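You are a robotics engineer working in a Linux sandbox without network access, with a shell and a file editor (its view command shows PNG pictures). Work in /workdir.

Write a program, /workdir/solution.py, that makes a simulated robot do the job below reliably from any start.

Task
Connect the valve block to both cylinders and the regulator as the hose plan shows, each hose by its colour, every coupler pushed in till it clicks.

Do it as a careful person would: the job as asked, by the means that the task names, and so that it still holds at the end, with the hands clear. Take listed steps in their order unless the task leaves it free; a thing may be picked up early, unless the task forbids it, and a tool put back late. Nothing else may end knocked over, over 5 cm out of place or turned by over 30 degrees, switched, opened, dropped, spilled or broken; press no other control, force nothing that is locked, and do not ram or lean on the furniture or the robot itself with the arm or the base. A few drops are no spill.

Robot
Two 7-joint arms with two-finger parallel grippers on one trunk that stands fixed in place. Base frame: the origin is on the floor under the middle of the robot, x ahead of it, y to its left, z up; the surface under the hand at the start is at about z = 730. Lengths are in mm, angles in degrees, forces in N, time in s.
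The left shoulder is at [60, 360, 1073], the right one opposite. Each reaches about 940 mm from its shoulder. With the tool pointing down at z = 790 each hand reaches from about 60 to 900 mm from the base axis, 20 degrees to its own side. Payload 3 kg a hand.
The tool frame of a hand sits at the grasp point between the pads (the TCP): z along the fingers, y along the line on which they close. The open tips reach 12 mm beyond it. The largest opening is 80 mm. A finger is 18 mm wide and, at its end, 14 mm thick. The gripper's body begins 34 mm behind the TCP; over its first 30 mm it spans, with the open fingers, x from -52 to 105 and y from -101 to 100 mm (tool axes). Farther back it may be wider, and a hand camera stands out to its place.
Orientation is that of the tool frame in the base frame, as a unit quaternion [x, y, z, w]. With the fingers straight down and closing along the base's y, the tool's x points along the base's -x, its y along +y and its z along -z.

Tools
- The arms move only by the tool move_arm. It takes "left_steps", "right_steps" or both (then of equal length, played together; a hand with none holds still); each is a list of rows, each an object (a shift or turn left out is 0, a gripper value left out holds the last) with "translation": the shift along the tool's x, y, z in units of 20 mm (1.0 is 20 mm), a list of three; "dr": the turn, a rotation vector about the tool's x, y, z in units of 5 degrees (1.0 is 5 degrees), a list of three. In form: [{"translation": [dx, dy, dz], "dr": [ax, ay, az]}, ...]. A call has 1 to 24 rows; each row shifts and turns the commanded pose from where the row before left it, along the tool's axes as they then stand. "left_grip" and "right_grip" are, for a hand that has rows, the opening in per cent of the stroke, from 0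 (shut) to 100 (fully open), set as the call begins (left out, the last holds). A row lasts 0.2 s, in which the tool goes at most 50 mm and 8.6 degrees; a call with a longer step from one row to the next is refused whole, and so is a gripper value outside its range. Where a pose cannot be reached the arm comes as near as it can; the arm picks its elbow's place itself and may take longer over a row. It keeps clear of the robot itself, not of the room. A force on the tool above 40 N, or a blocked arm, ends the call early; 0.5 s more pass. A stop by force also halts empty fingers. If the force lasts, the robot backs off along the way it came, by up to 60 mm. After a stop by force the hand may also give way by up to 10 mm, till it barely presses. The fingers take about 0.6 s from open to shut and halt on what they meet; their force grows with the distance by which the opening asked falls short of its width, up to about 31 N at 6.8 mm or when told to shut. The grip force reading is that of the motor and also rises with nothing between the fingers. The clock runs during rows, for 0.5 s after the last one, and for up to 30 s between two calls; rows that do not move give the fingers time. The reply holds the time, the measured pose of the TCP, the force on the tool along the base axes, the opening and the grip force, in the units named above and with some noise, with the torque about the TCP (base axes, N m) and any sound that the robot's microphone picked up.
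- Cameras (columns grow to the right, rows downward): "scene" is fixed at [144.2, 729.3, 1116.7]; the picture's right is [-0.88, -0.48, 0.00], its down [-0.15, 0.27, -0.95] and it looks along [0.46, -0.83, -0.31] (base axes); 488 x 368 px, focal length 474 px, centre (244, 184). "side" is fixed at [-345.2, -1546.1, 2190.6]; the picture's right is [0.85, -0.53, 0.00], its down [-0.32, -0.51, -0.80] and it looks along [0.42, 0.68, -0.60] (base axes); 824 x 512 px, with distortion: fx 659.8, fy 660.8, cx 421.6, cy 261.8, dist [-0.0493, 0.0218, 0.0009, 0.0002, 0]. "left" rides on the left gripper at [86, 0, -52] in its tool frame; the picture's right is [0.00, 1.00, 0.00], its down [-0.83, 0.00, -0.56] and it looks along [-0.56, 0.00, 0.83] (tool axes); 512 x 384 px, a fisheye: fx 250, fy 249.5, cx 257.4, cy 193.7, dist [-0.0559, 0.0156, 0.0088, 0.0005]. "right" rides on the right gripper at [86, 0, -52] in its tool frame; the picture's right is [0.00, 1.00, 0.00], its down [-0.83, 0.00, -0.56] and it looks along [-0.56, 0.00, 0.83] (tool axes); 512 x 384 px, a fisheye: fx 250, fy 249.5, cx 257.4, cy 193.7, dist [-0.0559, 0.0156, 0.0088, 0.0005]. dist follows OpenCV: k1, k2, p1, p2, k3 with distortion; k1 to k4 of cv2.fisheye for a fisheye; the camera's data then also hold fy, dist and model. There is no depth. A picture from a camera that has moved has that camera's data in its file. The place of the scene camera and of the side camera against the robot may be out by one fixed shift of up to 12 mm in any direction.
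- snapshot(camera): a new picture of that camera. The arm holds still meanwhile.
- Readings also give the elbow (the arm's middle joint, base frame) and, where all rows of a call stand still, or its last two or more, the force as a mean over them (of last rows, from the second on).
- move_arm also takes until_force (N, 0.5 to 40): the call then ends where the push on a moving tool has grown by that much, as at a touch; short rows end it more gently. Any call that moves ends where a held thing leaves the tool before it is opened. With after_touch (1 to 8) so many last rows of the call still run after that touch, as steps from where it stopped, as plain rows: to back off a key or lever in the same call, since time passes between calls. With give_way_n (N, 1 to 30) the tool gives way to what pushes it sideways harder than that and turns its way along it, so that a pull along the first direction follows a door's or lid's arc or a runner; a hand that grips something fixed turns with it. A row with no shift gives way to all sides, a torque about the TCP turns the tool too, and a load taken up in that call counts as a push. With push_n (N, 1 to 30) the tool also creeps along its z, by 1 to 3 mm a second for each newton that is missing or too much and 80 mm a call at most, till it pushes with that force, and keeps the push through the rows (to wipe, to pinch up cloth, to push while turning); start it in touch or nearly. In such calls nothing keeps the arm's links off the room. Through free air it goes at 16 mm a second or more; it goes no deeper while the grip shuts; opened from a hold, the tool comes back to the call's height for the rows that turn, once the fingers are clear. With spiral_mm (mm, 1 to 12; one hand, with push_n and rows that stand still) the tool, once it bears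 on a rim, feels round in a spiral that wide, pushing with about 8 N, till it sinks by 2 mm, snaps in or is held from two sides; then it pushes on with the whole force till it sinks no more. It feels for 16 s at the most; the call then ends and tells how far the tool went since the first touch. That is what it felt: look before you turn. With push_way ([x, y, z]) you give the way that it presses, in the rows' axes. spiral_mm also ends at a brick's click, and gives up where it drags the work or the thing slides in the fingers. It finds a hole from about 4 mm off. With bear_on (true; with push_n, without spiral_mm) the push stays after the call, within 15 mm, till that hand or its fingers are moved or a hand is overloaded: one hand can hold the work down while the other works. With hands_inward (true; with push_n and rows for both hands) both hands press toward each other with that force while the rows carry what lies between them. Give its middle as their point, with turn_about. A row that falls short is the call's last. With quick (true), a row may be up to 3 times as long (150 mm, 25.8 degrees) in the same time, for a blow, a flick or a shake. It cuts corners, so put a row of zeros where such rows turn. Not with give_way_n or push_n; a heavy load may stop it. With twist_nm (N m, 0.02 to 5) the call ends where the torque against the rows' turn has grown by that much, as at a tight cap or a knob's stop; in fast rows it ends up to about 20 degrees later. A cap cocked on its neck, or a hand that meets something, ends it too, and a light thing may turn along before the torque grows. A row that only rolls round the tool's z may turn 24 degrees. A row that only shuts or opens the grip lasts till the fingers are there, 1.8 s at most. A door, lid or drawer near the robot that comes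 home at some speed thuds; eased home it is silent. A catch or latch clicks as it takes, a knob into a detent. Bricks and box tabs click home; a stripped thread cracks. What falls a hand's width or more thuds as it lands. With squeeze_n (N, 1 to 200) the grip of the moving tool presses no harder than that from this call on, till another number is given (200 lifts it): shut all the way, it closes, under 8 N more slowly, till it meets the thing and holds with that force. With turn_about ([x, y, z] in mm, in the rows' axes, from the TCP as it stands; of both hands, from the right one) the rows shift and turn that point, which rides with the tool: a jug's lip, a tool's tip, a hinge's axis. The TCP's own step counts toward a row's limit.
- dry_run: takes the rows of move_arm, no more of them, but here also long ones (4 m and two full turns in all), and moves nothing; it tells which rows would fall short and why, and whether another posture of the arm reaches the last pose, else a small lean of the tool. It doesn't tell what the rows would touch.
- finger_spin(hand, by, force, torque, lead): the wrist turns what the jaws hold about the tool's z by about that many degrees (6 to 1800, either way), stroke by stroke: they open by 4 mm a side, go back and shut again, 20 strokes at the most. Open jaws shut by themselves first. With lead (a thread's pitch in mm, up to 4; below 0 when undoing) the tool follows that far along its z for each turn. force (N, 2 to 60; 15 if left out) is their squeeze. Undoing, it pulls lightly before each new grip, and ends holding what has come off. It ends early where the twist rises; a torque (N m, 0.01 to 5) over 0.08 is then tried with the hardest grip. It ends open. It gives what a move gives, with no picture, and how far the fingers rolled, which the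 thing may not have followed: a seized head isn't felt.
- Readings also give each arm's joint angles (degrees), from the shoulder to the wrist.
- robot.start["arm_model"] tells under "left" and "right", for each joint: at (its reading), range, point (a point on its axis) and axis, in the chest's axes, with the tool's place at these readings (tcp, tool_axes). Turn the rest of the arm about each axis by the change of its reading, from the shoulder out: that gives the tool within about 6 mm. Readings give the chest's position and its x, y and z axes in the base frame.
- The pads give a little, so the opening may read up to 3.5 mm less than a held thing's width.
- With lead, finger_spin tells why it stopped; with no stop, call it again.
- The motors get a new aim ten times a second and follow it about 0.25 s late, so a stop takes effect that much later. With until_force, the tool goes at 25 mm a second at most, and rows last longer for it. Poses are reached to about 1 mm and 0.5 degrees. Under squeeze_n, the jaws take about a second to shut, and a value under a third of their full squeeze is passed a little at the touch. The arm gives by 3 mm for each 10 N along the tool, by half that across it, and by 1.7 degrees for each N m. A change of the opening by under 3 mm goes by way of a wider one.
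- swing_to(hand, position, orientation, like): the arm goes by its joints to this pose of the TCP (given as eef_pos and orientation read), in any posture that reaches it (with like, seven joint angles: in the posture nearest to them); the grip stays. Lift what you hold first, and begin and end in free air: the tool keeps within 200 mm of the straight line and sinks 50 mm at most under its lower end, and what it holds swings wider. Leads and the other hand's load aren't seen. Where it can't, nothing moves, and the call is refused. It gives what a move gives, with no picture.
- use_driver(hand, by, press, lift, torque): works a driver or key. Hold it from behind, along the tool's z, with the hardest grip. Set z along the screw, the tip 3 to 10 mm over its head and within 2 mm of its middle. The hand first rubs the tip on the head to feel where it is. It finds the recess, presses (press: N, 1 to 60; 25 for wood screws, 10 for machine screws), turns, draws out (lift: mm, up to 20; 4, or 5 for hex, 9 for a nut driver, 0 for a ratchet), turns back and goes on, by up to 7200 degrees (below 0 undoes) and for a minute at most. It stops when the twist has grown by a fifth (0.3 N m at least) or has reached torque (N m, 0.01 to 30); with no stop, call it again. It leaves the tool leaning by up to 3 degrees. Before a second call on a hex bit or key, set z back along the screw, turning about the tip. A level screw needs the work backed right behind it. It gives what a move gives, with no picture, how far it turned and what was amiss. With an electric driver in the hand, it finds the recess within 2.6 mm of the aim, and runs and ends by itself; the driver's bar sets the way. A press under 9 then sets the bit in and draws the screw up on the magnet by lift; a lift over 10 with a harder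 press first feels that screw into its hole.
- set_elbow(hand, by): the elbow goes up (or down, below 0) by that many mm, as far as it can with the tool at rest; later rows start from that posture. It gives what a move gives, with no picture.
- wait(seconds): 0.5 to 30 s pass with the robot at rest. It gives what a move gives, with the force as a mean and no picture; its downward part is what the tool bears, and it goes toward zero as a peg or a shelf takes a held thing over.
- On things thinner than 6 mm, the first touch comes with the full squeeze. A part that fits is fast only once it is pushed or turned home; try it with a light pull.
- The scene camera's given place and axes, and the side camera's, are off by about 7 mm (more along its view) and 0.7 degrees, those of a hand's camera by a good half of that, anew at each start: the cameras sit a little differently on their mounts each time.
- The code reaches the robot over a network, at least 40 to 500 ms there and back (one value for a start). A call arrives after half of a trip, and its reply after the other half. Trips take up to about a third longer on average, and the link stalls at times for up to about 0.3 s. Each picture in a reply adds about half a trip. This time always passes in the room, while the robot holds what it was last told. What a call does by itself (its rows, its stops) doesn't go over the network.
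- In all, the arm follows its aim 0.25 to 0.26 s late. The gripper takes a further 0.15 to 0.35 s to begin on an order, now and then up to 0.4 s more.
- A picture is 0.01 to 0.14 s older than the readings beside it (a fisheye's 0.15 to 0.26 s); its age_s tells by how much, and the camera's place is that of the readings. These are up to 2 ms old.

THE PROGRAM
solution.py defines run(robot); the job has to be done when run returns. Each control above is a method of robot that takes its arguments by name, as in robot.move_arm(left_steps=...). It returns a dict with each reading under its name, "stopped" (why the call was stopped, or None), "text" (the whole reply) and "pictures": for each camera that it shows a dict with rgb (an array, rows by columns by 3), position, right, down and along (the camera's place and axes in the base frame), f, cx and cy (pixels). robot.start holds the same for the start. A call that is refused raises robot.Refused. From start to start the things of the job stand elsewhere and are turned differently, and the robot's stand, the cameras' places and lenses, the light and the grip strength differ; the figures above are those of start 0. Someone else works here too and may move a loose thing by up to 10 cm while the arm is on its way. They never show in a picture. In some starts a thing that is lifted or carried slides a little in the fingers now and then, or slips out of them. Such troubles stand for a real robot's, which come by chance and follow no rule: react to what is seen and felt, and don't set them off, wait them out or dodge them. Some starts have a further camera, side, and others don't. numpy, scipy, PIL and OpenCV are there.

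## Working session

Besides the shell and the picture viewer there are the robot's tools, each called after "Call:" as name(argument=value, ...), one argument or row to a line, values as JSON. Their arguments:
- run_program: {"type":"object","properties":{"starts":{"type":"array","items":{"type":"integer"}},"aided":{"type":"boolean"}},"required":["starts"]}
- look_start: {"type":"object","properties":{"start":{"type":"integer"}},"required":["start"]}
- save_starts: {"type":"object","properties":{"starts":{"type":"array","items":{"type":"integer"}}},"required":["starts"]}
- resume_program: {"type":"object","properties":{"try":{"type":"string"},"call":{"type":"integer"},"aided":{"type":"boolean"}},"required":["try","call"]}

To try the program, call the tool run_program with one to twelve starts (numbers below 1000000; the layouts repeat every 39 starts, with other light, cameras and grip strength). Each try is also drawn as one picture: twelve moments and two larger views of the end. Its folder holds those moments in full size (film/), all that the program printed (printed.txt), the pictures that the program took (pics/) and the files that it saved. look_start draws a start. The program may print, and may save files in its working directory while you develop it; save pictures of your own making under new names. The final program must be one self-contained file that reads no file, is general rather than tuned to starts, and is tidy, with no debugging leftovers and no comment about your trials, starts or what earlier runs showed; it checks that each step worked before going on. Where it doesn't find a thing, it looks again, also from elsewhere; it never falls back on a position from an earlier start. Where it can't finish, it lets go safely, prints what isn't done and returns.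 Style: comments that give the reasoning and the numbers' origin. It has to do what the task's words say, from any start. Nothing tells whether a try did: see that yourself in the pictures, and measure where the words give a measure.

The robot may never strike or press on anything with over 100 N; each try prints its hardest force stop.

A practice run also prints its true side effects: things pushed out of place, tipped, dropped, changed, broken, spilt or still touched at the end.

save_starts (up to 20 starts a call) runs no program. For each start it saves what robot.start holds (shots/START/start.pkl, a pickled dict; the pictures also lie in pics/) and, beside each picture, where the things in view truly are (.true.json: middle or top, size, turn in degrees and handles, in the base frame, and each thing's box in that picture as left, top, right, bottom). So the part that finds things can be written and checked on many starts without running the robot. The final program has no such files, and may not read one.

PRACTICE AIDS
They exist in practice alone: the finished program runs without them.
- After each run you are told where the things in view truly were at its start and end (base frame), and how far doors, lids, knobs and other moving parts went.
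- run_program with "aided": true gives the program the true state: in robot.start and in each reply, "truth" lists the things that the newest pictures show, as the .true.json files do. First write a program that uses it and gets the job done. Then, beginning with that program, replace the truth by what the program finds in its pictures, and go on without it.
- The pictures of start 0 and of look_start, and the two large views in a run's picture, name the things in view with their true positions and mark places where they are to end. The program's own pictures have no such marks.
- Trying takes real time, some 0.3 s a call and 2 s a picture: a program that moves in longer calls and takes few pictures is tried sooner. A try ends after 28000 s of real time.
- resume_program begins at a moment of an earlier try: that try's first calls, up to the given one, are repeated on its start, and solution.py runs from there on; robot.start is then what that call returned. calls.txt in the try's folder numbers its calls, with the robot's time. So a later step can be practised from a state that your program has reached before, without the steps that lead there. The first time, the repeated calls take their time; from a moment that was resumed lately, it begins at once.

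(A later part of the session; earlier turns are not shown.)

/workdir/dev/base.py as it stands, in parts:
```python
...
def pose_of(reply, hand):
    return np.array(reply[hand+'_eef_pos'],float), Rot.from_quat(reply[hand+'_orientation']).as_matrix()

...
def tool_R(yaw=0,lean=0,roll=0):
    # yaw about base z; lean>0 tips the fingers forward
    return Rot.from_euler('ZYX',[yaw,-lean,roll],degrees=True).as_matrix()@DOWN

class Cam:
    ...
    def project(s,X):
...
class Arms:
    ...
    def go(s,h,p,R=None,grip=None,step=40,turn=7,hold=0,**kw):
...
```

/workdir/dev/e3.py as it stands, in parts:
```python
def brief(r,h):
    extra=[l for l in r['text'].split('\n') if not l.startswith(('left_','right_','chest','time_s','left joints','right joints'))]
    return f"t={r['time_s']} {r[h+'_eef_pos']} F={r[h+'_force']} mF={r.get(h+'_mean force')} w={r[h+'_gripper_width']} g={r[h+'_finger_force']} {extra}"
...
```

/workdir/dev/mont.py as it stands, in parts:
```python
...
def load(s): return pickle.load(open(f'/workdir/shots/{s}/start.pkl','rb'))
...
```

View /workdir/view/a.png

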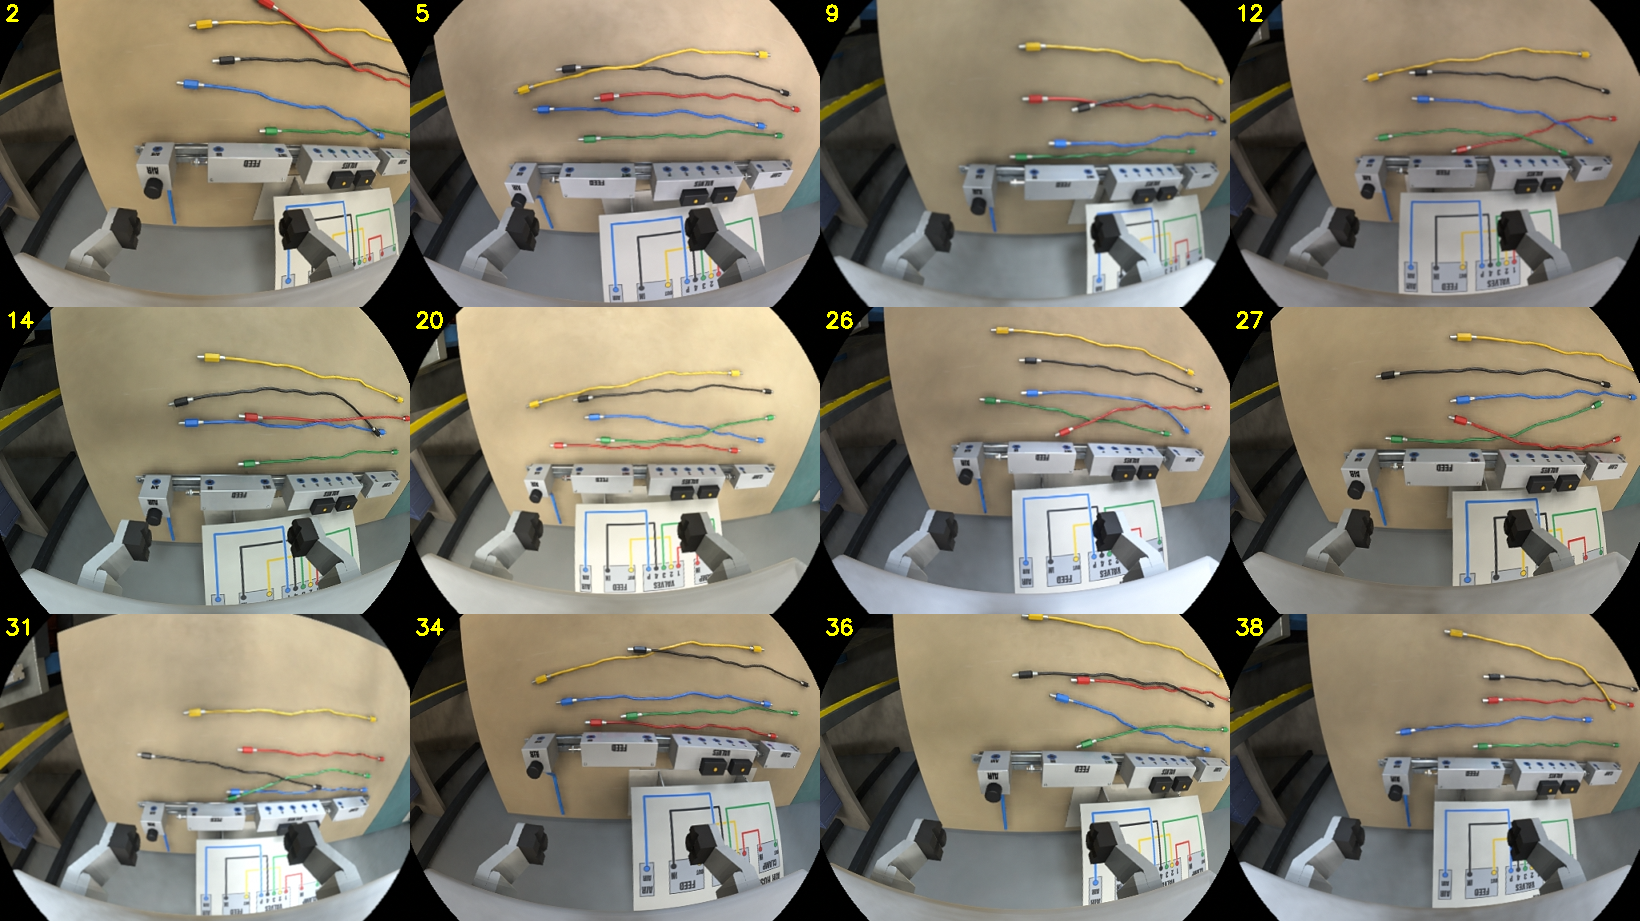

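```bash
cd /workdir; sed -n '/^def brief/,/^def plug/p' dev/e3.py | head -n -1 > dev/e5.py; cat >> dev/e5.py <<'E'
def run(robot):
    A=Arms(robot); h='right'
    A.go('left',[480,330,1000],tool_R(0,0))
    yaw=-85; c=np.array([550,-234,737.]); d=np.array([np.cos(np.radians(yaw)),np.sin(np.radians(yaw)),0])
    R=tool_R(yaw,15); g=c-d*6; g[2]=745.3
    A.go(h,[g[0],g[1],860],R,grip=40); A.go(h,g+[0,0,25],R,hold=1); A.go(h,g,R,step=6)
    r=A.go(h,g,R,grip=0,hold=4); print('shut',brief(r,h))
    A.go(h,g+[0,0,70],R,step=20)
    R=tool_R(0,15); P=np.array([710.3,-99.2,782.5])
    A.go(h,P+[-90,0,30],R,step=25); A.go(h,P+[-40,0,0],R,step=10)
    for dy,dz,yw,pt in [(0,0,0,0),(1.5,0,0,0),(-2.5,0,0,0),(3.5,0,0,0),(0,2,0,0),(0,-2,0,0),(0,3.5,0,0),(0,-3.5,0,0),(0,0,6,0),(0,0,0,6),(0,0,0,-6),(0,0,0,12)]:
        Q=Rot.from_euler('ZY',[yw,-pt],degrees=True).as_matrix(); tip=P+[0,dy,dz-7.5]; off=Q@np.array([-30,0,7.5]); RR=Q@R
        r=A.go(h,tip+off-Q[:,0]*6,RR,step=5,hold=1); print((dy,dz,yw,pt),'err',np.round(pose_of(r,h)[0]-A.cmd[h][0],1))
        r=A.go(h,tip+off+Q[:,0]*8,RR,step=2,hold=3); print('    along',np.round(Q.T@(pose_of(r,h)[0]-tip-off),1),brief(r,h))
        A.go(h,tip+off-Q[:,0]*6,RR,step=4)
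    robot.snapshot(camera=h)
    A.go(h,P+[-34,3.5,1.5],R,step=5,hold=1)
    r=robot.move_arm(right_steps=[{'translation':[0,0,0]}]*3,push_n=20,spiral_mm=6,push_way=(R.T@[1,0,0]).tolist()); print('spiral',brief(r,h))
    A.cmd[h]=pose_of(r,h)
    r=robot.wait(seconds=0.5); print(brief(r,h))
    for k in range(7):
        r=A.go(h,A.cmd[h][0]+[-1.5,0,0],R,hold=2); print('pull',brief(r,h))
    A.go(h,A.cmd[h][0]+[10.5,0,0],R,hold=2)
    r=A.go(h,A.cmd[h][0],R,grip=28,hold=4); print('open',brief(r,h))
    A.go(h,A.cmd[h][0]+[-15,0,60],R,step=15)
    A.go(h,[560,-420,800],tool_R(0,15))
    for st,uf in [(5,4),(5,6),(2,4),(2,4),(10,6),(5,8)]:
        for z in (760,800):
            r=A.go(h,[560,-420,z],step=st,until_force=uf); print('free',st,uf,z,brief(r,h)[:150])
    A.go(h,[600,-260,1000],tool_R(0,-20)); print(A.last['right_joint angles'],A.last['time_s'])
    q=Rot.from_matrix(tool_R(0,-20)).as_quat().tolist()
    r=robot.swing_to(hand=h,position=[600,-260,1000],orientation=q,like=[10,20,0,90,0,90,10]); print(brief(r,h),r['right_joint angles'])
E
cat dev/base.py dev/e5.py > solution.py
```

```text
(no output)
```

Call:
run_program(
  starts=[0],
  aided=true,
)

```text
start 0: the program ran to its end; ended at 157 s after 73 calls; force stops 0; side effects: none; picture: runs/008_start0/film.png
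truly, at the start (base frame, mm): red air hose middle [526.0, 22.0, 734.0]; red coupler middle [502.0, 278.0, 737.0], turned 5.0 degrees; red coupler middle [550.0, -234.0, 737.0], turned -175.0 degrees; yellow air hose middle [449.0, 23.0, 734.0]; yellow coupler middle [460.0, 280.0, 737.0], turned -2.0 degrees; yellow coupler middle [438.0, -235.0, 737.0], turned 178.0 degrees; green air hose middle [668.0, -117.0, 734.0]; green coupler middle [688.0, 140.0, 737.0], turned -4.0 degrees; green coupler middle [650.0, -374.0, 737.0], turned 178.0 degrees; black air hose middle [501.0, -86.0, 734.0]; black coupler middle [514.0, 171.0, 738.0], turned -5.0 degrees; black coupler middle [491.0, -343.0, 737.0], turned 177.0 degrees; blue air hose middle [631.0, 51.0, 735.0]; blue coupler middle [588.0, 304.0, 737.0], turned 9.0 degrees; blue coupler middle [697.0, -198.0, 738.0], turned -160.0 degrees; hose plan middle [904.0, -59.0, 898.0], turned -93.0 degrees
truly, at the end (base frame, mm): red air hose middle [544.0, 61.0, 741.0]; red coupler middle [500.0, 306.0, 737.0], turned 3.0 degrees; red coupler middle [696.0, -99.0, 774.0], turned -91.0 degrees; yellow air hose middle [449.0, 23.0, 734.0]; yellow coupler middle [460.0, 280.0, 737.0], turned -2.0 degrees; yellow coupler middle [438.0, -235.0, 737.0], turned 178.0 degrees; green air hose middle [668.0, -117.0, 734.0]; green coupler middle [688.0, 140.0, 737.0], turned -4.0 degrees; green coupler middle [650.0, -374.0, 737.0], turned 178.0 degrees; black air hose middle [494.0, -73.0, 734.0]; black coupler middle [512.0, 183.0, 738.0], turned -10.0 degrees; black coupler middle [492.0, -330.0, 737.0], turned 179.0 degrees; blue air hose middle [631.0, 51.0, 735.0]; blue coupler middle [588.0, 304.0, 737.0],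 turned 9.0 degrees; blue coupler middle [697.0, -198.0, 738.0], turned -160.0 degrees; hose plan middle [904.0, -59.0, 898.0], turned -93.0 degrees
[-2.5 -1.3 -1.4]
    along [-3.   0.2 -1.1] t=83.8 [676.7, -99.0, 774.4] F=[-23.9, -2.9, 0.5] mF=[-24.07, -2.9, 2.23] w=13.6 g=30.8 []
spiral t=96.4 [691.8, -99.4, 786.1] F=[-1.5, 0.0, 0.6] mF=[-8.04, 0.19, 0.56] w=13.6 g=31.6 ['the right tool went since the first touch: [13.2, -4.5, 4.8]', 'heard: snap', 'stopped in row 3 (right hand): it sank and bears again, or is held from two sides; the commanded pose is now the measured one']
t=97.8 [691.8, -99.4, 786.1] F=[-1.0, -1.0, -0.5] mF=[-0.6, -0.09, -0.22] w=13.6 g=30.9 []
pull t=99.2 [691.3, -99.3, 785.3] F=[0.3, 0.6, -2.5] mF=[0.66, 0.71, -2.66] w=13.6 g=31.3 []
pull t=100.5 [691.1, -99.3, 785.2] F=[7.5, 1.5, -5.3] mF=[6.53, 1.72, -4.79] w=13.6 g=31.5 []
pull t=101.9 [691.0, -99.3, 785.2] F=[9.0, 2.4, -6.0] mF=[9.58, 3.25, -5.61] w=13.6 g=31.6 []
pull t=103.2 [690.5, -99.5, 785.5] F=[11.8, 3.5, -6.8] mF=[12.77, 2.73, -6.08] w=13.6 g=31.2 []
pull t=104.6 [689.6, -99.4, 785.1] F=[12.9, 2.3, -6.1] mF=[13.16, 1.83, -6.69] w=13.6 g=31.0 []
pull t=106.0 [684.8, -99.5, 785.3] F=[4.1, 0.1, -5.5] mF=[6.65, 0.47, -5.48] w=13.6 g=31.1 []
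pull t=107.3 [683.2, -99.5, 785.1] F=[3.7, 1.3, -5.1] mF=[2.91, 0.69, -4.74] w=13.6 g=30.4 []
open t=111.2 [689.0, -99.3, 785.5] F=[-0.1, 0.1, -0.4] mF=[-0.24, 0.09, -0.24] w=23.0 g=0.0 []
free 5 4 760 t=117.9 [559.3, -420.5, 761.5] F=[0.0, 0.1, -0.1] mF=None w=23.0 g=0.1 []
free 5 4 800 t=120.2 [559.5, -419.9, 799.8] F=[0.3, 0.6, 0.8] mF=None w=23.0 g=0.1 []
free 5 6 760 t=122.6 [558.9, -419.4, 760.7] F=[0.0, -0.4, -0.9] mF=None w=23.0 g=0.1 []
free 5 6 800 t=124.9 [560.2, -419.2, 800.2] F=[-0.8, 0.7, 0.4] mF=None w=23.0 g=0.0 []
free 2 4 760 t=129.7 [559.7, -420.0, 761.2] F=[-0.1, 0.0, -0.1] mF=None w=23.0 g=0.1 []
free 2 4 800 t=134.4 [559.0, -419.8, 800.1] F=[0.2, 0.3, 0.2] mF=None w=23.0 g=0.0 []
free 2 4 760 t=139.1 [559.3, -419.2, 760.4] F=[-0.4, 0.3, 0.2] mF=None w=23.0 g=0.0 []
free 2 4 800 t=143.9 [559.2, -420.0, 800.1] F=[0.0, 0.0, -0.7] mF=None w=23.0 g=0.1 []
free 10 6 760 t=146.2 [558.8, -419.2, 760.2] F=[0.4, 0.8, -0.5] mF=None w=23.0 g=0.2 []
free 10 6 800 t=148.6 [558.2, -420.9, 801.3] F=[-0.4, -0.7, -0.2] mF=None w=23.0 g=0.0 []
free 5 8 760 t=150.9 [559.2, -420.1, 759.4] F=[0.4, -1.1, -0.4] mF=None w=23.0 g=0.1 []
free 5 8 800 t=153.2 [560.6, -419.8, 800.4] F=[-0.3, 0.1, -0.3] mF=None w=23.0 g=0.0 []
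[-5.4, 16.3, 16.0, 105.6, -0.7, 78.3, 11.4] 155.6
t=157.2 [599.6, -259.6, 999.9] F=[-0.6, 0.7, -0.6] mF=None w=23.0 g=0.1 [] [14.6, 16.1, -5.6, 105.4, 4.7, 78.7, 7.2]
```

```bash
cd /workdir; cut -c1-330 runs/008_start0/printed.txt | sed 's/ F=\[[^]]*\]//' | head -36
```

```text
shut t=10.6 [549.4, -228.0, 746.5] mF=[0.05, -0.01, 0.05] w=15.7 g=31.4 []
(0, 0, 0, 0) err [-0.2 -0.8 -0.1]
    along [-1.6 -0.2 -0.4] t=21.4 [678.7, -99.4, 782.1] mF=[-26.35, -3.35, 5.14] w=13.8 g=30.9 []
(1.5, 0, 0, 0) err [ 0.5 -0.6  0. ]
    along [-1.6  0.7 -0.4] t=26.8 [678.7, -97.0, 782.1] mF=[-24.1, -2.71, 5.53] w=13.6 g=31.1 []
(-2.5, 0, 0, 0) err [0.8 0.5 1.1]
    along [-1.2  0.9  0.9] t=32.3 [679.1, -100.8, 783.4] mF=[-21.92, -1.23, 5.31] w=13.6 g=30.8 []
(3.5, 0, 0, 0) err [-0.3 -1.6 -0.6]
    along [-1.6  1.  -0.3] t=37.9 [678.7, -94.7, 782.2] mF=[-23.66, -4.2, 5.65] w=13.6 g=30.8 []
(0, 2, 0, 0) err [-0.7 -0.5 -0.4]
    along [ 4.8 -0.1  0.6] t=43.4 [685.1, -99.3, 785.1] mF=[-5.55, -0.47, 0.71] w=13.6 g=31.0 []
(0, -2, 0, 0) err [-0.9 -0.2 -0.9]
    along [-1.4  0.9 -2. ] t=48.8 [678.9, -98.3, 778.5] mF=[-23.66, -2.4, 4.67] w=13.6 g=31.1 []
(0, 3.5, 0, 0) err [-2.1 -0.4 -0.3]
    along [ 4.8 -0.3 -0.7] t=54.6 [685.1, -99.5, 785.3] mF=[-5.42, -1.8, -1.05] w=13.6 g=30.8 []
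(0, -3.5, 0, 0) err [-2.  -0.5 -0.4]
    along [-1.5  0.4 -1.9] t=60.3 [678.8, -98.8, 777.1] mF=[-19.38, -2.32, 2.86] w=13.6 g=30.7 []
(0, 0, 6, 0) err [-2.   0.4  0.1]
    along [-1.4  1.6 -0.4] t=66.1 [678.9, -100.9, 782.1] mF=[-22.05, -4.25, 5.68] w=13.6 g=30.9 []
(0, 0, 0, 6) err [-1.9 -0.8 -0.2]
    along [-1.8  0.2  0.1] t=71.9 [677.9, -99.0, 779.2] mF=[-22.82, -2.64, 3.51] w=13.6 g=31.1 []
(0, 0, 0, -6) err [-0.8  0.5 -0.2]
    along [-1.   0.9 -1.8] t=77.8 [680.1, -98.3, 783.9] mF=[-24.03, -4.24, 6.89] w=13.6 g=30.7 []
(0, 0, 0, 12) err [-2.5 -1.3 -1.4]
    along [-3.   0.2 -1.1] t=83.8 [676.7, -99.0, 774.4] mF=[-24.07, -2.9, 2.23] w=13.6 g=30.8 []
spiral t=96.4 [691.8, -99.4, 786.1] mF=[-8.04, 0.19, 0.56] w=13.6 g=31.6 ['the right tool went since the first touch: [13.2, -4.5, 4.8]', 'heard: snap', 'stopped in row 3 (right hand): it sank and bears again, or is held from two sides; the commanded pose is now the measured one']
t=97.8 [691.8, -99.4, 786.1] mF=[-0.6, -0.09, -0.22] w=13.6 g=30.9 []
pull t=99.2 [691.3, -99.3, 785.3] mF=[0.66, 0.71, -2.66] w=13.6 g=31.3 []
pull t=100.5 [691.1, -99.3, 785.2] mF=[6.53, 1.72, -4.79] w=13.6 g=31.5 []
pull t=101.9 [691.0, -99.3, 785.2] mF=[9.58, 3.25, -5.61] w=13.6 g=31.6 []
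pull t=103.2 [690.5, -99.5, 785.5] mF=[12.77, 2.73, -6.08] w=13.6 g=31.2 []
pull t=104.6 [689.6, -99.4, 785.1] mF=[13.16, 1.83, -6.69] w=13.6 g=31.0 []
pull t=106.0 [684.8, -99.5, 785.3] mF=[6.65, 0.47, -5.48] w=13.6 g=31.1 []
pull t=107.3 [683.2, -99.5, 785.1] mF=[2.91, 0.69, -4.74] w=13.6 g=30.4 []
open t=111.2 [689.0, -99.3, 785.5] mF=[-0.24, 0.09, -0.24] w=23.0 g=0.0 []
free 5 4 760 t=117.9 [559.3, -420.5, 761.5] mF=None w=23.0 g=0.1 []
```

```bash
cd /workdir; cat > dev/t7.py <<'E'
import sys,glob; sys.path.insert(0,'/workdir/dev')
from base import *
from PIL import Image
log=pickle.load(open('/workdir/runs/004_start0/log.pkl','rb')); cams=pickle.load(open('/workdir/dev/cams.pkl','rb'))
yaw=np.radians(-85); d=np.array([np.cos(yaw),np.sin(yaw),0]); n=np.array([-d[1],d[0],0])
U,V=np.meshgrid(np.arange(-45,35,.1),np.arange(15,-15,-.1)); ims=[]
for i,c0,ya in ((7,[550,-234,737.5],-85),(8,[550,-234,737.5],-85),(7,[650,-374,737.5],-92)):
    yaw=np.radians(ya); d=np.array([np.cos(yaw),np.sin(yaw),0]); n=np.array([-d[1],d[0],0])
    P=np.array(c0)+U[...,None]*d+V[...,None]*n; uv=cams[i].project(P).astype(np.float32)
    im=cv2.remap(log[i][1]['pictures']['right']['rgb'],uv[...,0],uv[...,1],cv2.INTER_CUBIC); im=((im/255)**0.7*255).astype(np.uint8)
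    im[::50,::5]=255; im[::5,::50]=255; ims.append(im); print(np.round((cams[i].p-c0)@np.c_[d,n,[0,0,1]]))
a=np.vstack(ims)
o=[]
for f in ('019_right','029_right','080_left'):
    im=np.array(Image.open(f'/workdir/runs/006_start0/pics/{f}.png').convert('RGB'))[250:325,185:315]; o.append(((cv2.resize(im,(520,300),interpolation=cv2.INTER_CUBIC)/255)**0.7*255).astype(np.uint8))
Image.fromarray(np.hstack([a,np.vstack(o)])).save('/workdir/view/a.png')
E
python3 dev/t7.py
```

```text
[ 43. -20. 165.]
[-87.   1. 137.]
[ -92. -119.  165.]
```

View /workdir/view/a.png

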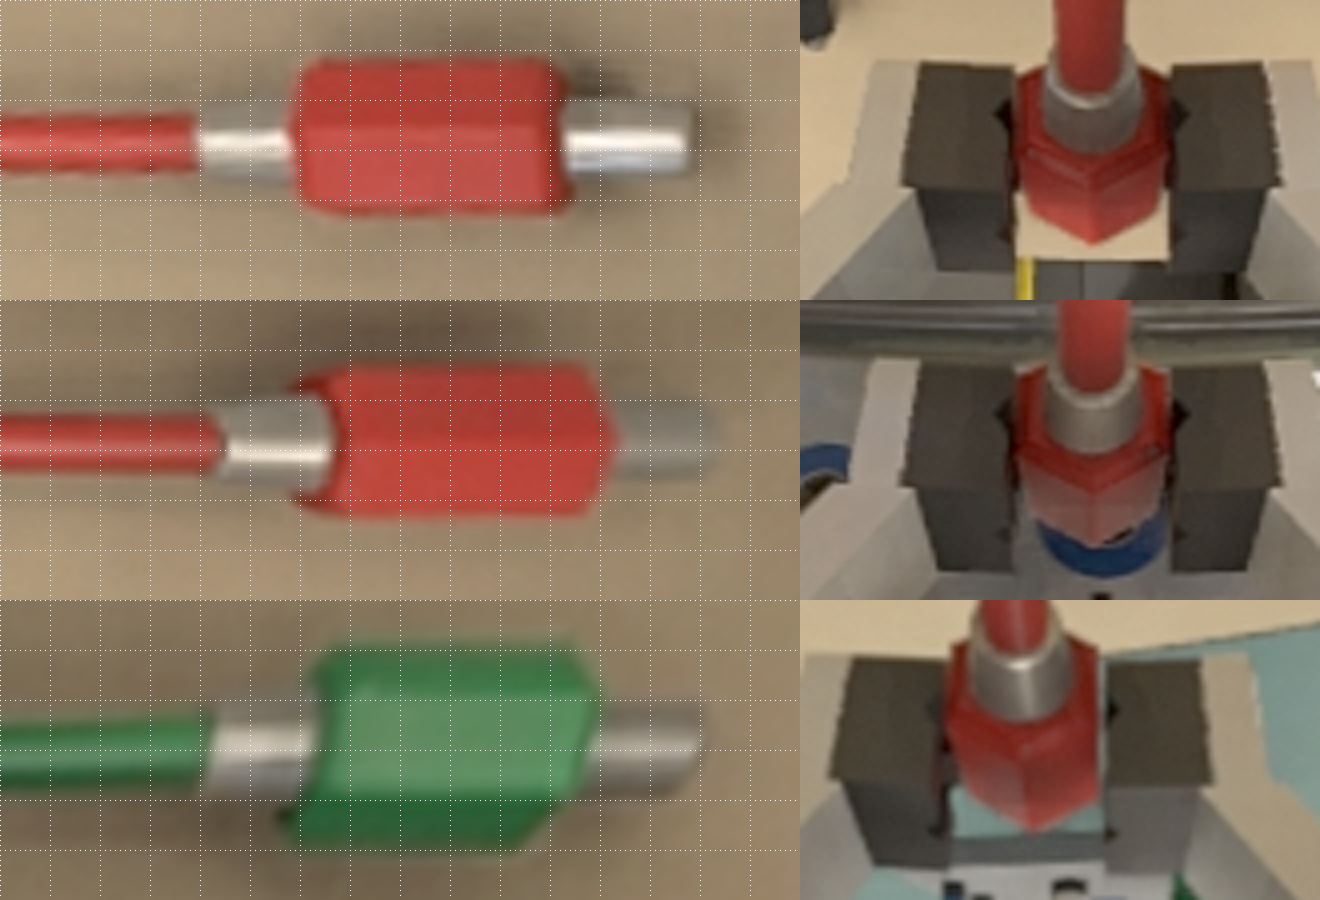

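```bash
cd /workdir; mkdir -p src; cat > src/a_head.py <<'E'
"""Connect the air hoses of a pneumatic rig as its hose plan shows.

The hands' cameras find the row of ports, calibrate themselves on it and read the plan.
Then one loop runs until all ten ports are filled: look at the table, choose one step, look
at its site from close by, do it. A step plugs a coupler, or first makes one free to be
gripped, by raking its hose away from the rail or by shifting it to a clear place.

Lengths are in mm, angles in degrees, forces in N. Nearly all geometry is in the rig frame:
its origin is on the table under the middle valve port, x runs into the ports, y to the
left, z up. A tool pose is (x, y, z, yaw, lean, roll): all angles 0 is fingers down with
the camera on the robot's side, and lean tips the fingers forward.
"""
from dataclasses import dataclass, field

import cv2
import numpy as np
from scipy import ndimage
from scipy.optimize import least_squares, minimize
from scipy.spatial.transform import Rotation

HANDS = ("left", "right")
COLOURS = ("red", "yellow", "green", "blue", "black")

# The rig's build, measured in rectified close-ups of it.
TABLE_Z = 730.0
PORT_NAMES = ("CLAMP OUT", "CLAMP IN", "1", "2", "3", "4", "P", "FEED OUT", "FEED IN", "AIR")
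PORT_Y = np.array([310.0, 190, 80, 40, 0, -40, -80, -170, -290, -405])
PORT_Z = 45.0
PORTS = np.stack([0 * PORT_Y, PORT_Y, 0 * PORT_Y + PORT_Z], -1)
RING_RADII = (5.3, 9.6)
# Solid parts as (x from, x to, y from, y to, z from, z to); gaps between blocks count as solid.
RIG_BOXES = np.array([
    [10, 50, -460, 400, 0, 21],      # rail
    [0, 60, -435, 330, 21, 71],      # cylinders
    [0, 60, -109, 109, 21, 81],      # valve block
    [25, 60, -70, 70, 21, 105],      # solenoids with their buttons
    [0, 60, -435, -373, 21, 96],     # regulator
    [15, 60, -425, -383, 21, 125],   # its knob
    [70, 400, -500, 500, 0, 345],    # wherever the plan may stand
], float)

# A coupler along its axis, from the middle of its coloured hexagon (15 across flats).
BODY_END, TIP_END, FERRULE_END = 13.0, 26.0, -23.0
BODY_RADIUS, LYING_Z = 8.6, 7.5
HOSE_RADIUS, HOSE_LENGTH = 3.1, 470.0


class Unfinished(Exception):
    """The job cannot go on."""


def rotation(yaw, pitch=0.0, roll=0.0):
    """Axes turned by yaw about z, with x then raised by pitch, then rolled about x."""
    return Rotation.from_euler("ZYX", [yaw, -pitch, roll], degrees=True).as_matrix()


FINGERS_DOWN = np.diag([-1.0, 1.0, -1.0])


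def tool_axes(pose):
    return rotation(*pose[3:]) @ FINGERS_DOWN


def tool_pose(point, yaw=0.0, lean=0.0):
    return np.array([*point, yaw, lean, 0.0])


def shifted(pose, x=0.0, y=0.0, z=0.0):
    return pose + [x, y, z, 0, 0, 0]


def heading(yaw):
    return np.stack([np.cos(np.radians(yaw)), np.sin(np.radians(yaw))], -1)


def nearest_angle(angle, near):
    return near + (angle - near + 180) % 360 - 180


def sample(image, uv):
    """Bilinear values of an image at a 2-D array of (column, row) places; 0 outside it."""
    return cv2.remap(image, uv.astype(np.float32), None, cv2.INTER_LINEAR)


def ramp(value, zero, one):
    return np.clip((value - zero) / (one - zero), 0, 1)
E
cat > src/b_arm.py <<'E'


# ---------------------------------------------------------------------------- arms

class Kinematics:
    """The arm's joints, for telling beforehand whether a pose is in reach."""

    def __init__(self, model, start):
        chest, chest_axes = np.array(start["chest position"]), np.array(start["chest axes"]).T
        self.at = np.radians(model["at"])
        self.limits = np.radians(model["range"])
        self.points = chest + np.array(model["point"]) @ chest_axes.T
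        self.axes = np.array(model["axis"]) @ chest_axes.T
        self.tcp = chest + chest_axes @ model["tcp"]
        self.tool = chest_axes @ np.array(model["tool_axes"]).T

    def forward(self, joints):
        """The tool's place and axes in the base frame, and the Jacobian."""
        turns = Rotation.from_rotvec(self.axes * (joints - self.at)[:, None]).as_matrix()
        axes, points, total, shift = [], [], np.eye(3), np.zeros(3)
        for axis, point, turn in zip(self.axes, self.points, turns):
            axes.append(total @ axis)
            points.append(total @ point + shift)
            shift = shift + total @ (point - turn @ point)
            total = total @ turn
        tcp = total @ self.tcp + shift
        return tcp, total @ self.tool, np.hstack([np.cross(axes, tcp - points), axes]).T

    def solve(self, joints, way):
        """Joints at the end of a way of (place, axes), elbow upright; None if out of reach."""
        joints = joints * [1, 1, 0, 1, 1, 1, 1]
        free = [0, 1, 3, 4, 5, 6]
        scale = np.array([1, 1, 1, 300, 300, 300])      # a radian counts as 300 mm
        for place, axes in way + way[-1:] * 6:
            tcp, tool, jacobian = self.forward(joints)
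            miss = scale * np.r_[place - tcp, Rotation.from_matrix(axes @ tool.T).as_rotvec()]
            jacobian = scale[:, None] * jacobian[:, free]
            step = np.linalg.solve(jacobian.T @ jacobian + 100 * np.eye(6), jacobian.T @ miss)
            joints[free] += np.clip(step, -0.5, 0.5)
        # The elbow keeps a good bend, as a stretched arm places poorly.
        spare = np.radians([3, 3, 3, 32, 3, 3, 3]), np.radians(3)
        inside = (joints > self.limits[:, 0] + spare[0]) & (joints < self.limits[:, 1] - spare[1])
        return joints if np.linalg.norm(miss) < 1 and inside.all() else None


class Arm:
    """One arm with its gripper and camera, moved by poses in the rig frame."""

    STROKE = 80.0
    CAMERA_PLACE = np.array([86.4, 0.0, -51.8])

    def __init__(self, robot, hand):
        self.robot, self.hand, self.reply = robot, hand, robot.start
        self.side = 1 if hand == "left" else -1
        self.kinematics = Kinematics(robot.start["arm_model"][hand], robot.start)
        picture = robot.start["pictures"][hand]
        place, axes = self.base_pose()
        self.camera_axes = axes.T @ picture_axes(picture)
        # The TCP reading and the camera's given place disagree by a steady millimetre or so.
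        self.offset = picture["position"] - (place + axes @ self.CAMERA_PLACE)
        self.mount_error = np.zeros(6)      # the camera's true seat: shift, rotation vector
        self.table_colour = None
        self.aim = np.zeros(6)
        self.set_rig(np.array([0.0, 0.0, TABLE_Z, 0.0]))

    def set_rig(self, rig):
        """Place the rig frame: (x, y, z, yaw) in the base frame, as this arm sees it."""
        self.rig, self.rig_axes = rig, rotation(rig[3])
        self.aim = self.pose()

    def read(self, name):
        return self.reply[f"{self.hand}_{name}"]

    def base_pose(self):
        return np.array(self.read("eef_pos")), Rotation.from_quat(self.read("orientation")).as_matrix()

    def to_base(self, pose):
        return self.rig[:3] + self.rig_axes @ pose[:3], self.rig_axes @ tool_axes(pose)

    def pose(self):
        """The measured pose, its yaw counted on from the commanded one."""
        place, axes = self.base_pose()
        turn = Rotation.from_matrix(self.rig_axes.T @ axes @ FINGERS_DOWN)
        yaw, dip, roll = turn.as_euler("ZYX", degrees=True)
        return np.r_[(place - self.rig[:3]) @ self.rig_axes, nearest_angle(yaw, self.aim[3]), -dip, roll]

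    def force(self):
        return np.array(self.reply.get(f"{self.hand}_mean force", self.read("force"))) @ self.rig_axes

    def width(self):
        return self.read("gripper_width")

    def joints_for(self, pose):
        start = tool_pose((self.kinematics.tcp - self.rig[:3]) @ self.rig_axes)
        way = [self.to_base(step) for step in np.linspace(start, pose, 7)[1:]]
        return self.kinematics.solve(self.kinematics.at, way)

    def reaches(self, *poses):
        return all(self.joints_for(pose) is not None for pose in poses)

    def call(self, rows, opening=None, **options):
        if opening is not None:
            options[f"{self.hand}_grip"] = 100 * opening / self.STROKE
        self.reply = self.robot.move_arm(**{f"{self.hand}_steps": rows}, **options)
        return self.reply

    def still(self, rows=1, **options):
        return self.call([{"translation": [0, 0, 0]}] * rows, **options)

    def travel(self, *poses, step=40.0, rest=0, **options):
        """Go through the poses by at most `step` mm a row; False if stopped or fallen short."""
        way = [self.aim]
        for pose in poses:
            change = pose - way[-1]
            count = max(np.linalg.norm(change[:3]) / step, np.abs(change[3:]).sum() / 8.0, 1)
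            way.extend(np.linspace(way[-1], pose, int(np.ceil(count)) + 1)[1:])
        way += way[-1:] * rest
        for first in range(0, len(way) - 1, 24):
            part, rows = way[first:first + 25], []
            for before, after in zip(part, part[1:]):
                axes = tool_axes(before)
                turn = Rotation.from_matrix(axes.T @ tool_axes(after)).as_rotvec(degrees=True)
                rows.append({"translation": ((after - before)[:3] @ axes / 20).tolist(),
                             "dr": (turn / 5).tolist()})
            reply = self.call(rows, **options)
            self.aim = part[-1]
            if reply["stopped"] or "out of reach" in reply["text"]:
                self.aim = self.pose()      # the robot has given up the rest of the way
                return False
        return True

    def go(self, *poses, **options):
        """Travel in free air, and make up for it if the commanded pose has drifted."""
        if not self.travel(*poses, **options):
            return False
        miss = np.abs(self.pose() - self.aim)
        if miss[:3].max() > 4 or miss[3:].max() > 1.2:
            self.aim = self.pose()
            return self.travel(poses[-1], step=10)
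        return True

    def settle(self, pose):
        """Trim the commanded pose, as joint friction leaves the tool up to 3 mm off."""
        for _ in range(2):
            miss = (pose - self.pose())[:3]
            if np.linalg.norm(miss) < 1.0:
                break
            self.travel(shifted(self.aim, *(0.7 * miss)))

    def look(self):
        return View(self, self.robot.snapshot(camera=self.hand)["pictures"][self.hand])

    def reset_posture(self):
        """The elbow wanders over many moves, into postures that cost the wrist its range."""
        joints = self.joints_for(self.aim)
        if joints is None or abs(self.read("joint angles")[2]) < 20:
            return
        place, axes = self.to_base(self.aim)
        try:
            self.reply = self.robot.swing_to(
                hand=self.hand, position=place.tolist(), like=np.degrees(joints).tolist(),
                orientation=Rotation.from_matrix(axes).as_quat().tolist())
        except self.robot.Refused:
            return
        self.aim = self.pose()
E
cat > src/c_view.py <<'E'


# ---------------------------------------------------------------------------- pictures

def picture_axes(picture):
    axes = np.array([picture["right"], picture["down"], picture["along"]]).T
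    return Rotation.from_matrix(axes).as_matrix()


class View:
    """A picture of a hand's fisheye camera, with the means to find rig points in it."""

    FINGER_ROW = 252        # the fingers and the gripper's body fill the rows below
    LENS_RADIUS = 248       # beyond this the picture is black

    def __init__(self, arm, picture):
        self.arm, self.picture = arm, picture
        self.rgb = picture["rgb"].astype(np.float32)
        self.focal = np.array([picture["f"], picture["fy"]])
        self.middle = np.array([picture["cx"], picture["cy"]])
        self.base_axes = picture_axes(picture)
        self.place_camera(arm.rig, arm.mount_error)

    def place_camera(self, rig, mount_error):
        rig_axes = rotation(rig[3])
        place = self.picture["position"] - self.arm.offset + self.base_axes @ mount_error[:3]
        twist = Rotation.from_rotvec(mount_error[3:], degrees=True).as_matrix()
        self.place = (place - rig[:3]) @ rig_axes
        self.axes = rig_axes.T @ self.base_axes @ twist

    def project(self, points):
        local = (points - self.place) @ self.axes
        across = np.hypot(local[..., 0], local[..., 1]) + 1e-9
        angle = np.arctan2(across, local[..., 2])
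        k1, k2, k3, k4 = self.picture["dist"]
        square = angle * angle
        radius = angle * (1 + square * (k1 + square * (k2 + square * (k3 + square * k4))))
        return self.middle + self.focal * local[..., :2] * (radius / across)[..., None]

    def shows(self, uv):
        """Whether these pixels are in the picture and clear of the gripper."""
        return ((uv[..., 1] > 1) & (uv[..., 1] < self.FINGER_ROW)
                & (np.linalg.norm(uv - self.middle, axis=-1) < self.LENS_RADIUS))

    def blueness(self):
        return np.log((self.rgb[..., 2] + 8) / (self.rgb[..., 0] + 8))
E
cat > src/d_rig.py <<'E'


# ---------------------------------------------------------------------------- the rig

def find_rig(views):
    """The rig's rough (x, y, z, yaw), from views whose frame is still the table's; or None.

    Every place at the ports' height is scored for a blue ring on a plain face; the row of
    ten ports is then slid and turned over that map.
    """
    cell = 2.0
    xs, ys = np.arange(500, 900, cell), np.arange(-850, 750, cell)
    x, y = np.meshgrid(xs, ys, indexing="ij")
    points = np.stack([x, y, 0 * x + PORT_Z], -1)
    rings = np.zeros(x.shape, np.float32)
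    for view in views:
        blue, uv = view.blueness(), view.project(points)
        left, up = view.project(points + [0, 1, 0]) - uv, view.project(points + [0, 0, 1]) - uv
        spokes = [a * left + b * up for a, b in heading(np.arange(0, 360, 45))]
        ring = np.mean([sample(blue, uv + 7 * spoke) for spoke in spokes], 0)
        face = np.array([sample(blue, uv + 15 * spoke) for spoke in spokes])
        rings = np.maximum(rings, ramp(ring - face.max(0), 0, 0.25) * (np.ptp(face, axis=0) < 0.4))
    rings = ndimage.maximum_filter(rings, 3)
    best, rig = 5.5, None       # more than half of the ten rings must show
    for yaw in np.arange(-20, 20.1, 0.4):
        offsets = np.round(np.outer(PORT_Y, heading(yaw + 90)) / cell).astype(int)
        score = ndimage.uniform_filter(sum(np.roll(rings, -offset, (0, 1)) for offset in offsets), 3)
        i, j = np.unravel_index(score.argmax(), score.shape)
        if score[i, j] > best:
            best, rig = score[i, j], np.array([xs[i], ys[j], TABLE_Z, yaw])
    return rig


def find_ring(view, port):
    """The pixel at the middle of a port's ring, looked for within 14 mm; or None."""
    cell = 0.4
    span = np.arange(-27, 27.1, cell)
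    y, z = np.meshgrid(span, span)
    ray = port - view.place
    if not view.shows(view.project(port + [0, 0, 10])) or ray[0] < 0.35 * np.linalg.norm(ray):
        return None
    patch = sample(view.blueness(), view.project(port + np.stack([0 * y, y, z], -1)))
    radius = np.hypot(y, z)[35:-35, 35:-35]
    ring = ramp(radius, RING_RADII[0] - 0.7, RING_RADII[0] + 0.7)
    ring *= ramp(radius, RING_RADII[1] + 0.7, RING_RADII[1] - 0.7)
    match = cv2.matchTemplate(patch, ring.astype(np.float32), cv2.TM_CCOEFF_NORMED)
    if match.max() < 0.6:
        return None
    row, column = ndimage.center_of_mass(np.maximum(match - 0.93 * match.max(), 0))
    return view.project(port + [0, span[35 + 32] * 0 + (column - 35) * cell, (row - 35) * cell])


def calibrate(arm, views):
    """Fit the rig's pose and the camera's seat to the rings; False if they fit badly."""
    for _ in range(2):      # the second round finds the rings in better rectified patches
        seen = [(view, port, find_ring(view, port)) for view in views for port in PORTS]
        seen = [item for item in seen if item[2] is not None]
        if len(seen) < 16:
            return False

        def misses(values):
            for view in views:
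                view.place_camera(values[:4], values[4:])
            pixels = [view.project(port) - uv for view, port, uv in seen]
            # The seat is off by some 4 mm and 0.4 degrees; a ring by some 0.15 px.
            return np.r_[np.ravel(pixels) / 0.15, values[4:7] / 4, values[7:] / 0.5]

        fit = least_squares(misses, np.r_[arm.rig, arm.mount_error], x_scale="jac")
        fit = least_squares(misses, fit.x, loss="cauchy", f_scale=2, x_scale="jac")
        spread = np.median(np.abs(misses(fit.x)))
    print("calib", arm.hand, len(seen), np.round(fit.x, 2), round(spread, 2))
    if spread > 3:
        return False
    arm.mount_error = fit.x[4:]
    arm.set_rig(fit.x[:4])
    return True
E
sed -i 's/span\[35 + 32\] \* 0 + //' src/d_rig.py
cat > dev/e6.py <<'E'


def run(robot):
    import pickle, time
    log = []
    arms = {h: Arm(robot, h) for h in HANDS}
    def look(a, tag):
        r = robot.snapshot(camera=a.hand)
        log.append(dict(tag=tag, hand=a.hand, pic=r['pictures'][a.hand], truth=r.get('truth'), pose=a.pose(), width=a.width()))
        return View(a, r['pictures'][a.hand])
    rig = find_rig([View(a, robot.start['pictures'][h]) for h, a in arms.items()]); print(rig)
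    for a in arms.values(): a.set_rig(rig)
    def rest(a): a.go(tool_pose((np.array([420, a.side*470, 1060]) - a.rig[:3]) @ a.rig_axes))
    def park(a):
        a.go(tool_pose([-110, -30 + a.side*260, 280], 0, -20), opening=80); a.reset_posture()
    for a, b in ((arms['left'], arms['right']), (arms['right'], arms['left'])):
        rest(b); s = a.side; y = 60 if s > 0 else -90; vs = []
        a.go(tool_pose([-60, y, 320], 0, 40), rest=1); look(a, 'plan')
        for p, yaw, lean in [((-130, y, 190), 0, 22), ((-70, y + s*150, 120), 0, 22), ((-110, y - s*50, 130), -s*35, 5), ((-70, y + s*60, 110), s*35, 15), ((-50, y - s*20, 100), 0, 15)]:
            ok = a.go(tool_pose(p, yaw, lean), rest=1); vs.append(look(a, 'cal')); print(ok, a.read('joint angles'), np.round(np.degrees(a.joints_for(a.aim))))
        print(calibrate(a, vs)); a.go(shifted(a.aim, -60, 0, 120))
    for a in arms.values(): park(a)
    T = {}
    for a in arms.values():
        look(a, 'park'); T.update({tuple(x['centre']): x for x in log[-1]['truth'] if 'coupler' in x['name']})
    for a, b in ((arms['left'], arms['right']), (arms['right'], arms['left'])):
        park(b); n = 0
        for x in sorted(T.values(), key=lambda x: (x['name'] != 'black coupler', x['centre'][0])):
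            c = (x['centre'] - a.rig[:3]) @ a.rig_axes; yaw = nearest_angle(x['yaw'] + 90, 0)
            if c[1]*a.side < 0 or c[0] > -125 or n >= 2: continue
            g = tool_pose([*(c[:2] - 7.5*heading(yaw)), 14], yaw, 15); top = tool_pose([*(c[:2] + 38*heading(yaw)), 150], yaw, -20)
            if not a.reaches(g, top): print('no reach', c, yaw); continue
            n += 1
            a.go(top, rest=1, opening=26); look(a, 'top'); print(x['name'], a.read('joint angles'), np.round(np.degrees(a.joints_for(a.aim))))
            a.go(shifted(g, z=32), step=30); a.settle(shifted(g, z=32)); look(a, 'hover')
            a.travel(shifted(a.aim, z=-35), step=5, until_force=5); print('down', np.round(a.pose() - g, 1), a.reply['stopped'], a.force())
            a.still(4, opening=0); print('w', a.width()); look(a, 'shut')
            a.go(shifted(g, z=60), step=20)
            if a.width() > 12:
                yy = [40, -40][n-1] + a.side*40
                a.go(tool_pose([-130, yy, 75], 0, 15), step=30, rest=1); look(a, 'held')
                a.go(tool_pose([-45, yy, 52], 0, 15), step=20, rest=1); look(a, 'held')
                a.go(tool_pose([-130, yy, 75], 0, 15), shifted(g, z=60), step=30); a.go(shifted(g, z=3), step=12)
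            a.still(3, opening=26); a.go(shifted(g, z=100))
        park(a)
    for a in arms.values(): look(a, 'park')
    pickle.dump(dict(log=log, start=robot.start, cal={h: (a.rig, a.mount_error) for h, a in arms.items()}), open('log.pkl', 'wb'))
E
cat src/[a-d]_*.py dev/e6.py > solution.py; cat > dev/t8.py <<'E'
import sys,pickle,time; sys.path.insert(0,'/workdir')
from solution import *
class R: start=pickle.load(open('/workdir/shots/0/start.pkl','rb'))
arms={h:Arm(R,h) for h in HANDS}
t=time.time(); rig=find_rig([View(a,R.start['pictures'][h]) for h,a in arms.items()]); print(rig,time.time()-t)
a=arms['right']; a.set_rig(rig)
log=pickle.load(open('/workdir/runs/004_start0/log.pkl','rb'))
t=time.time(); print(calibrate(a,[View(a,s['pictures']['right']) for r,s in log[:8]]),time.time()-t)
t=time.time(); print(np.degrees(a.joints_for(tool_pose([-160,-215,40],-85,0))),time.time()-t)
for y in range(0,400,40): print(y,a.joints_for(tool_pose([-19,y,52],0,15)) is not None,end='; ')
E
python3 dev/t8.py
```

```text
[ 7.06000000e+02 -1.60000000e+01  7.30000000e+02 -7.10542736e-14] 0.7493982315063477
calib right 26 [ 7.1015e+02 -1.9180e+01  7.3046e+02  7.0000e-02  1.0800e+00  6.7000e-01
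 -9.1000e-01 -4.4000e-01 -4.5000e-01  2.0000e-02] 0.26
True 0.7649054527282715
[ 1.43824697e+01  2.73946653e+01  0.00000000e+00  1.34170659e+02
 -9.22878474e-03  1.84352590e+01  9.93089450e+01] 0.009844779968261719
0 True; 40 True; 80 True; 120 True; 160 True; 200 True; 240 False; 280 False; 320 False; 360 False; 
```

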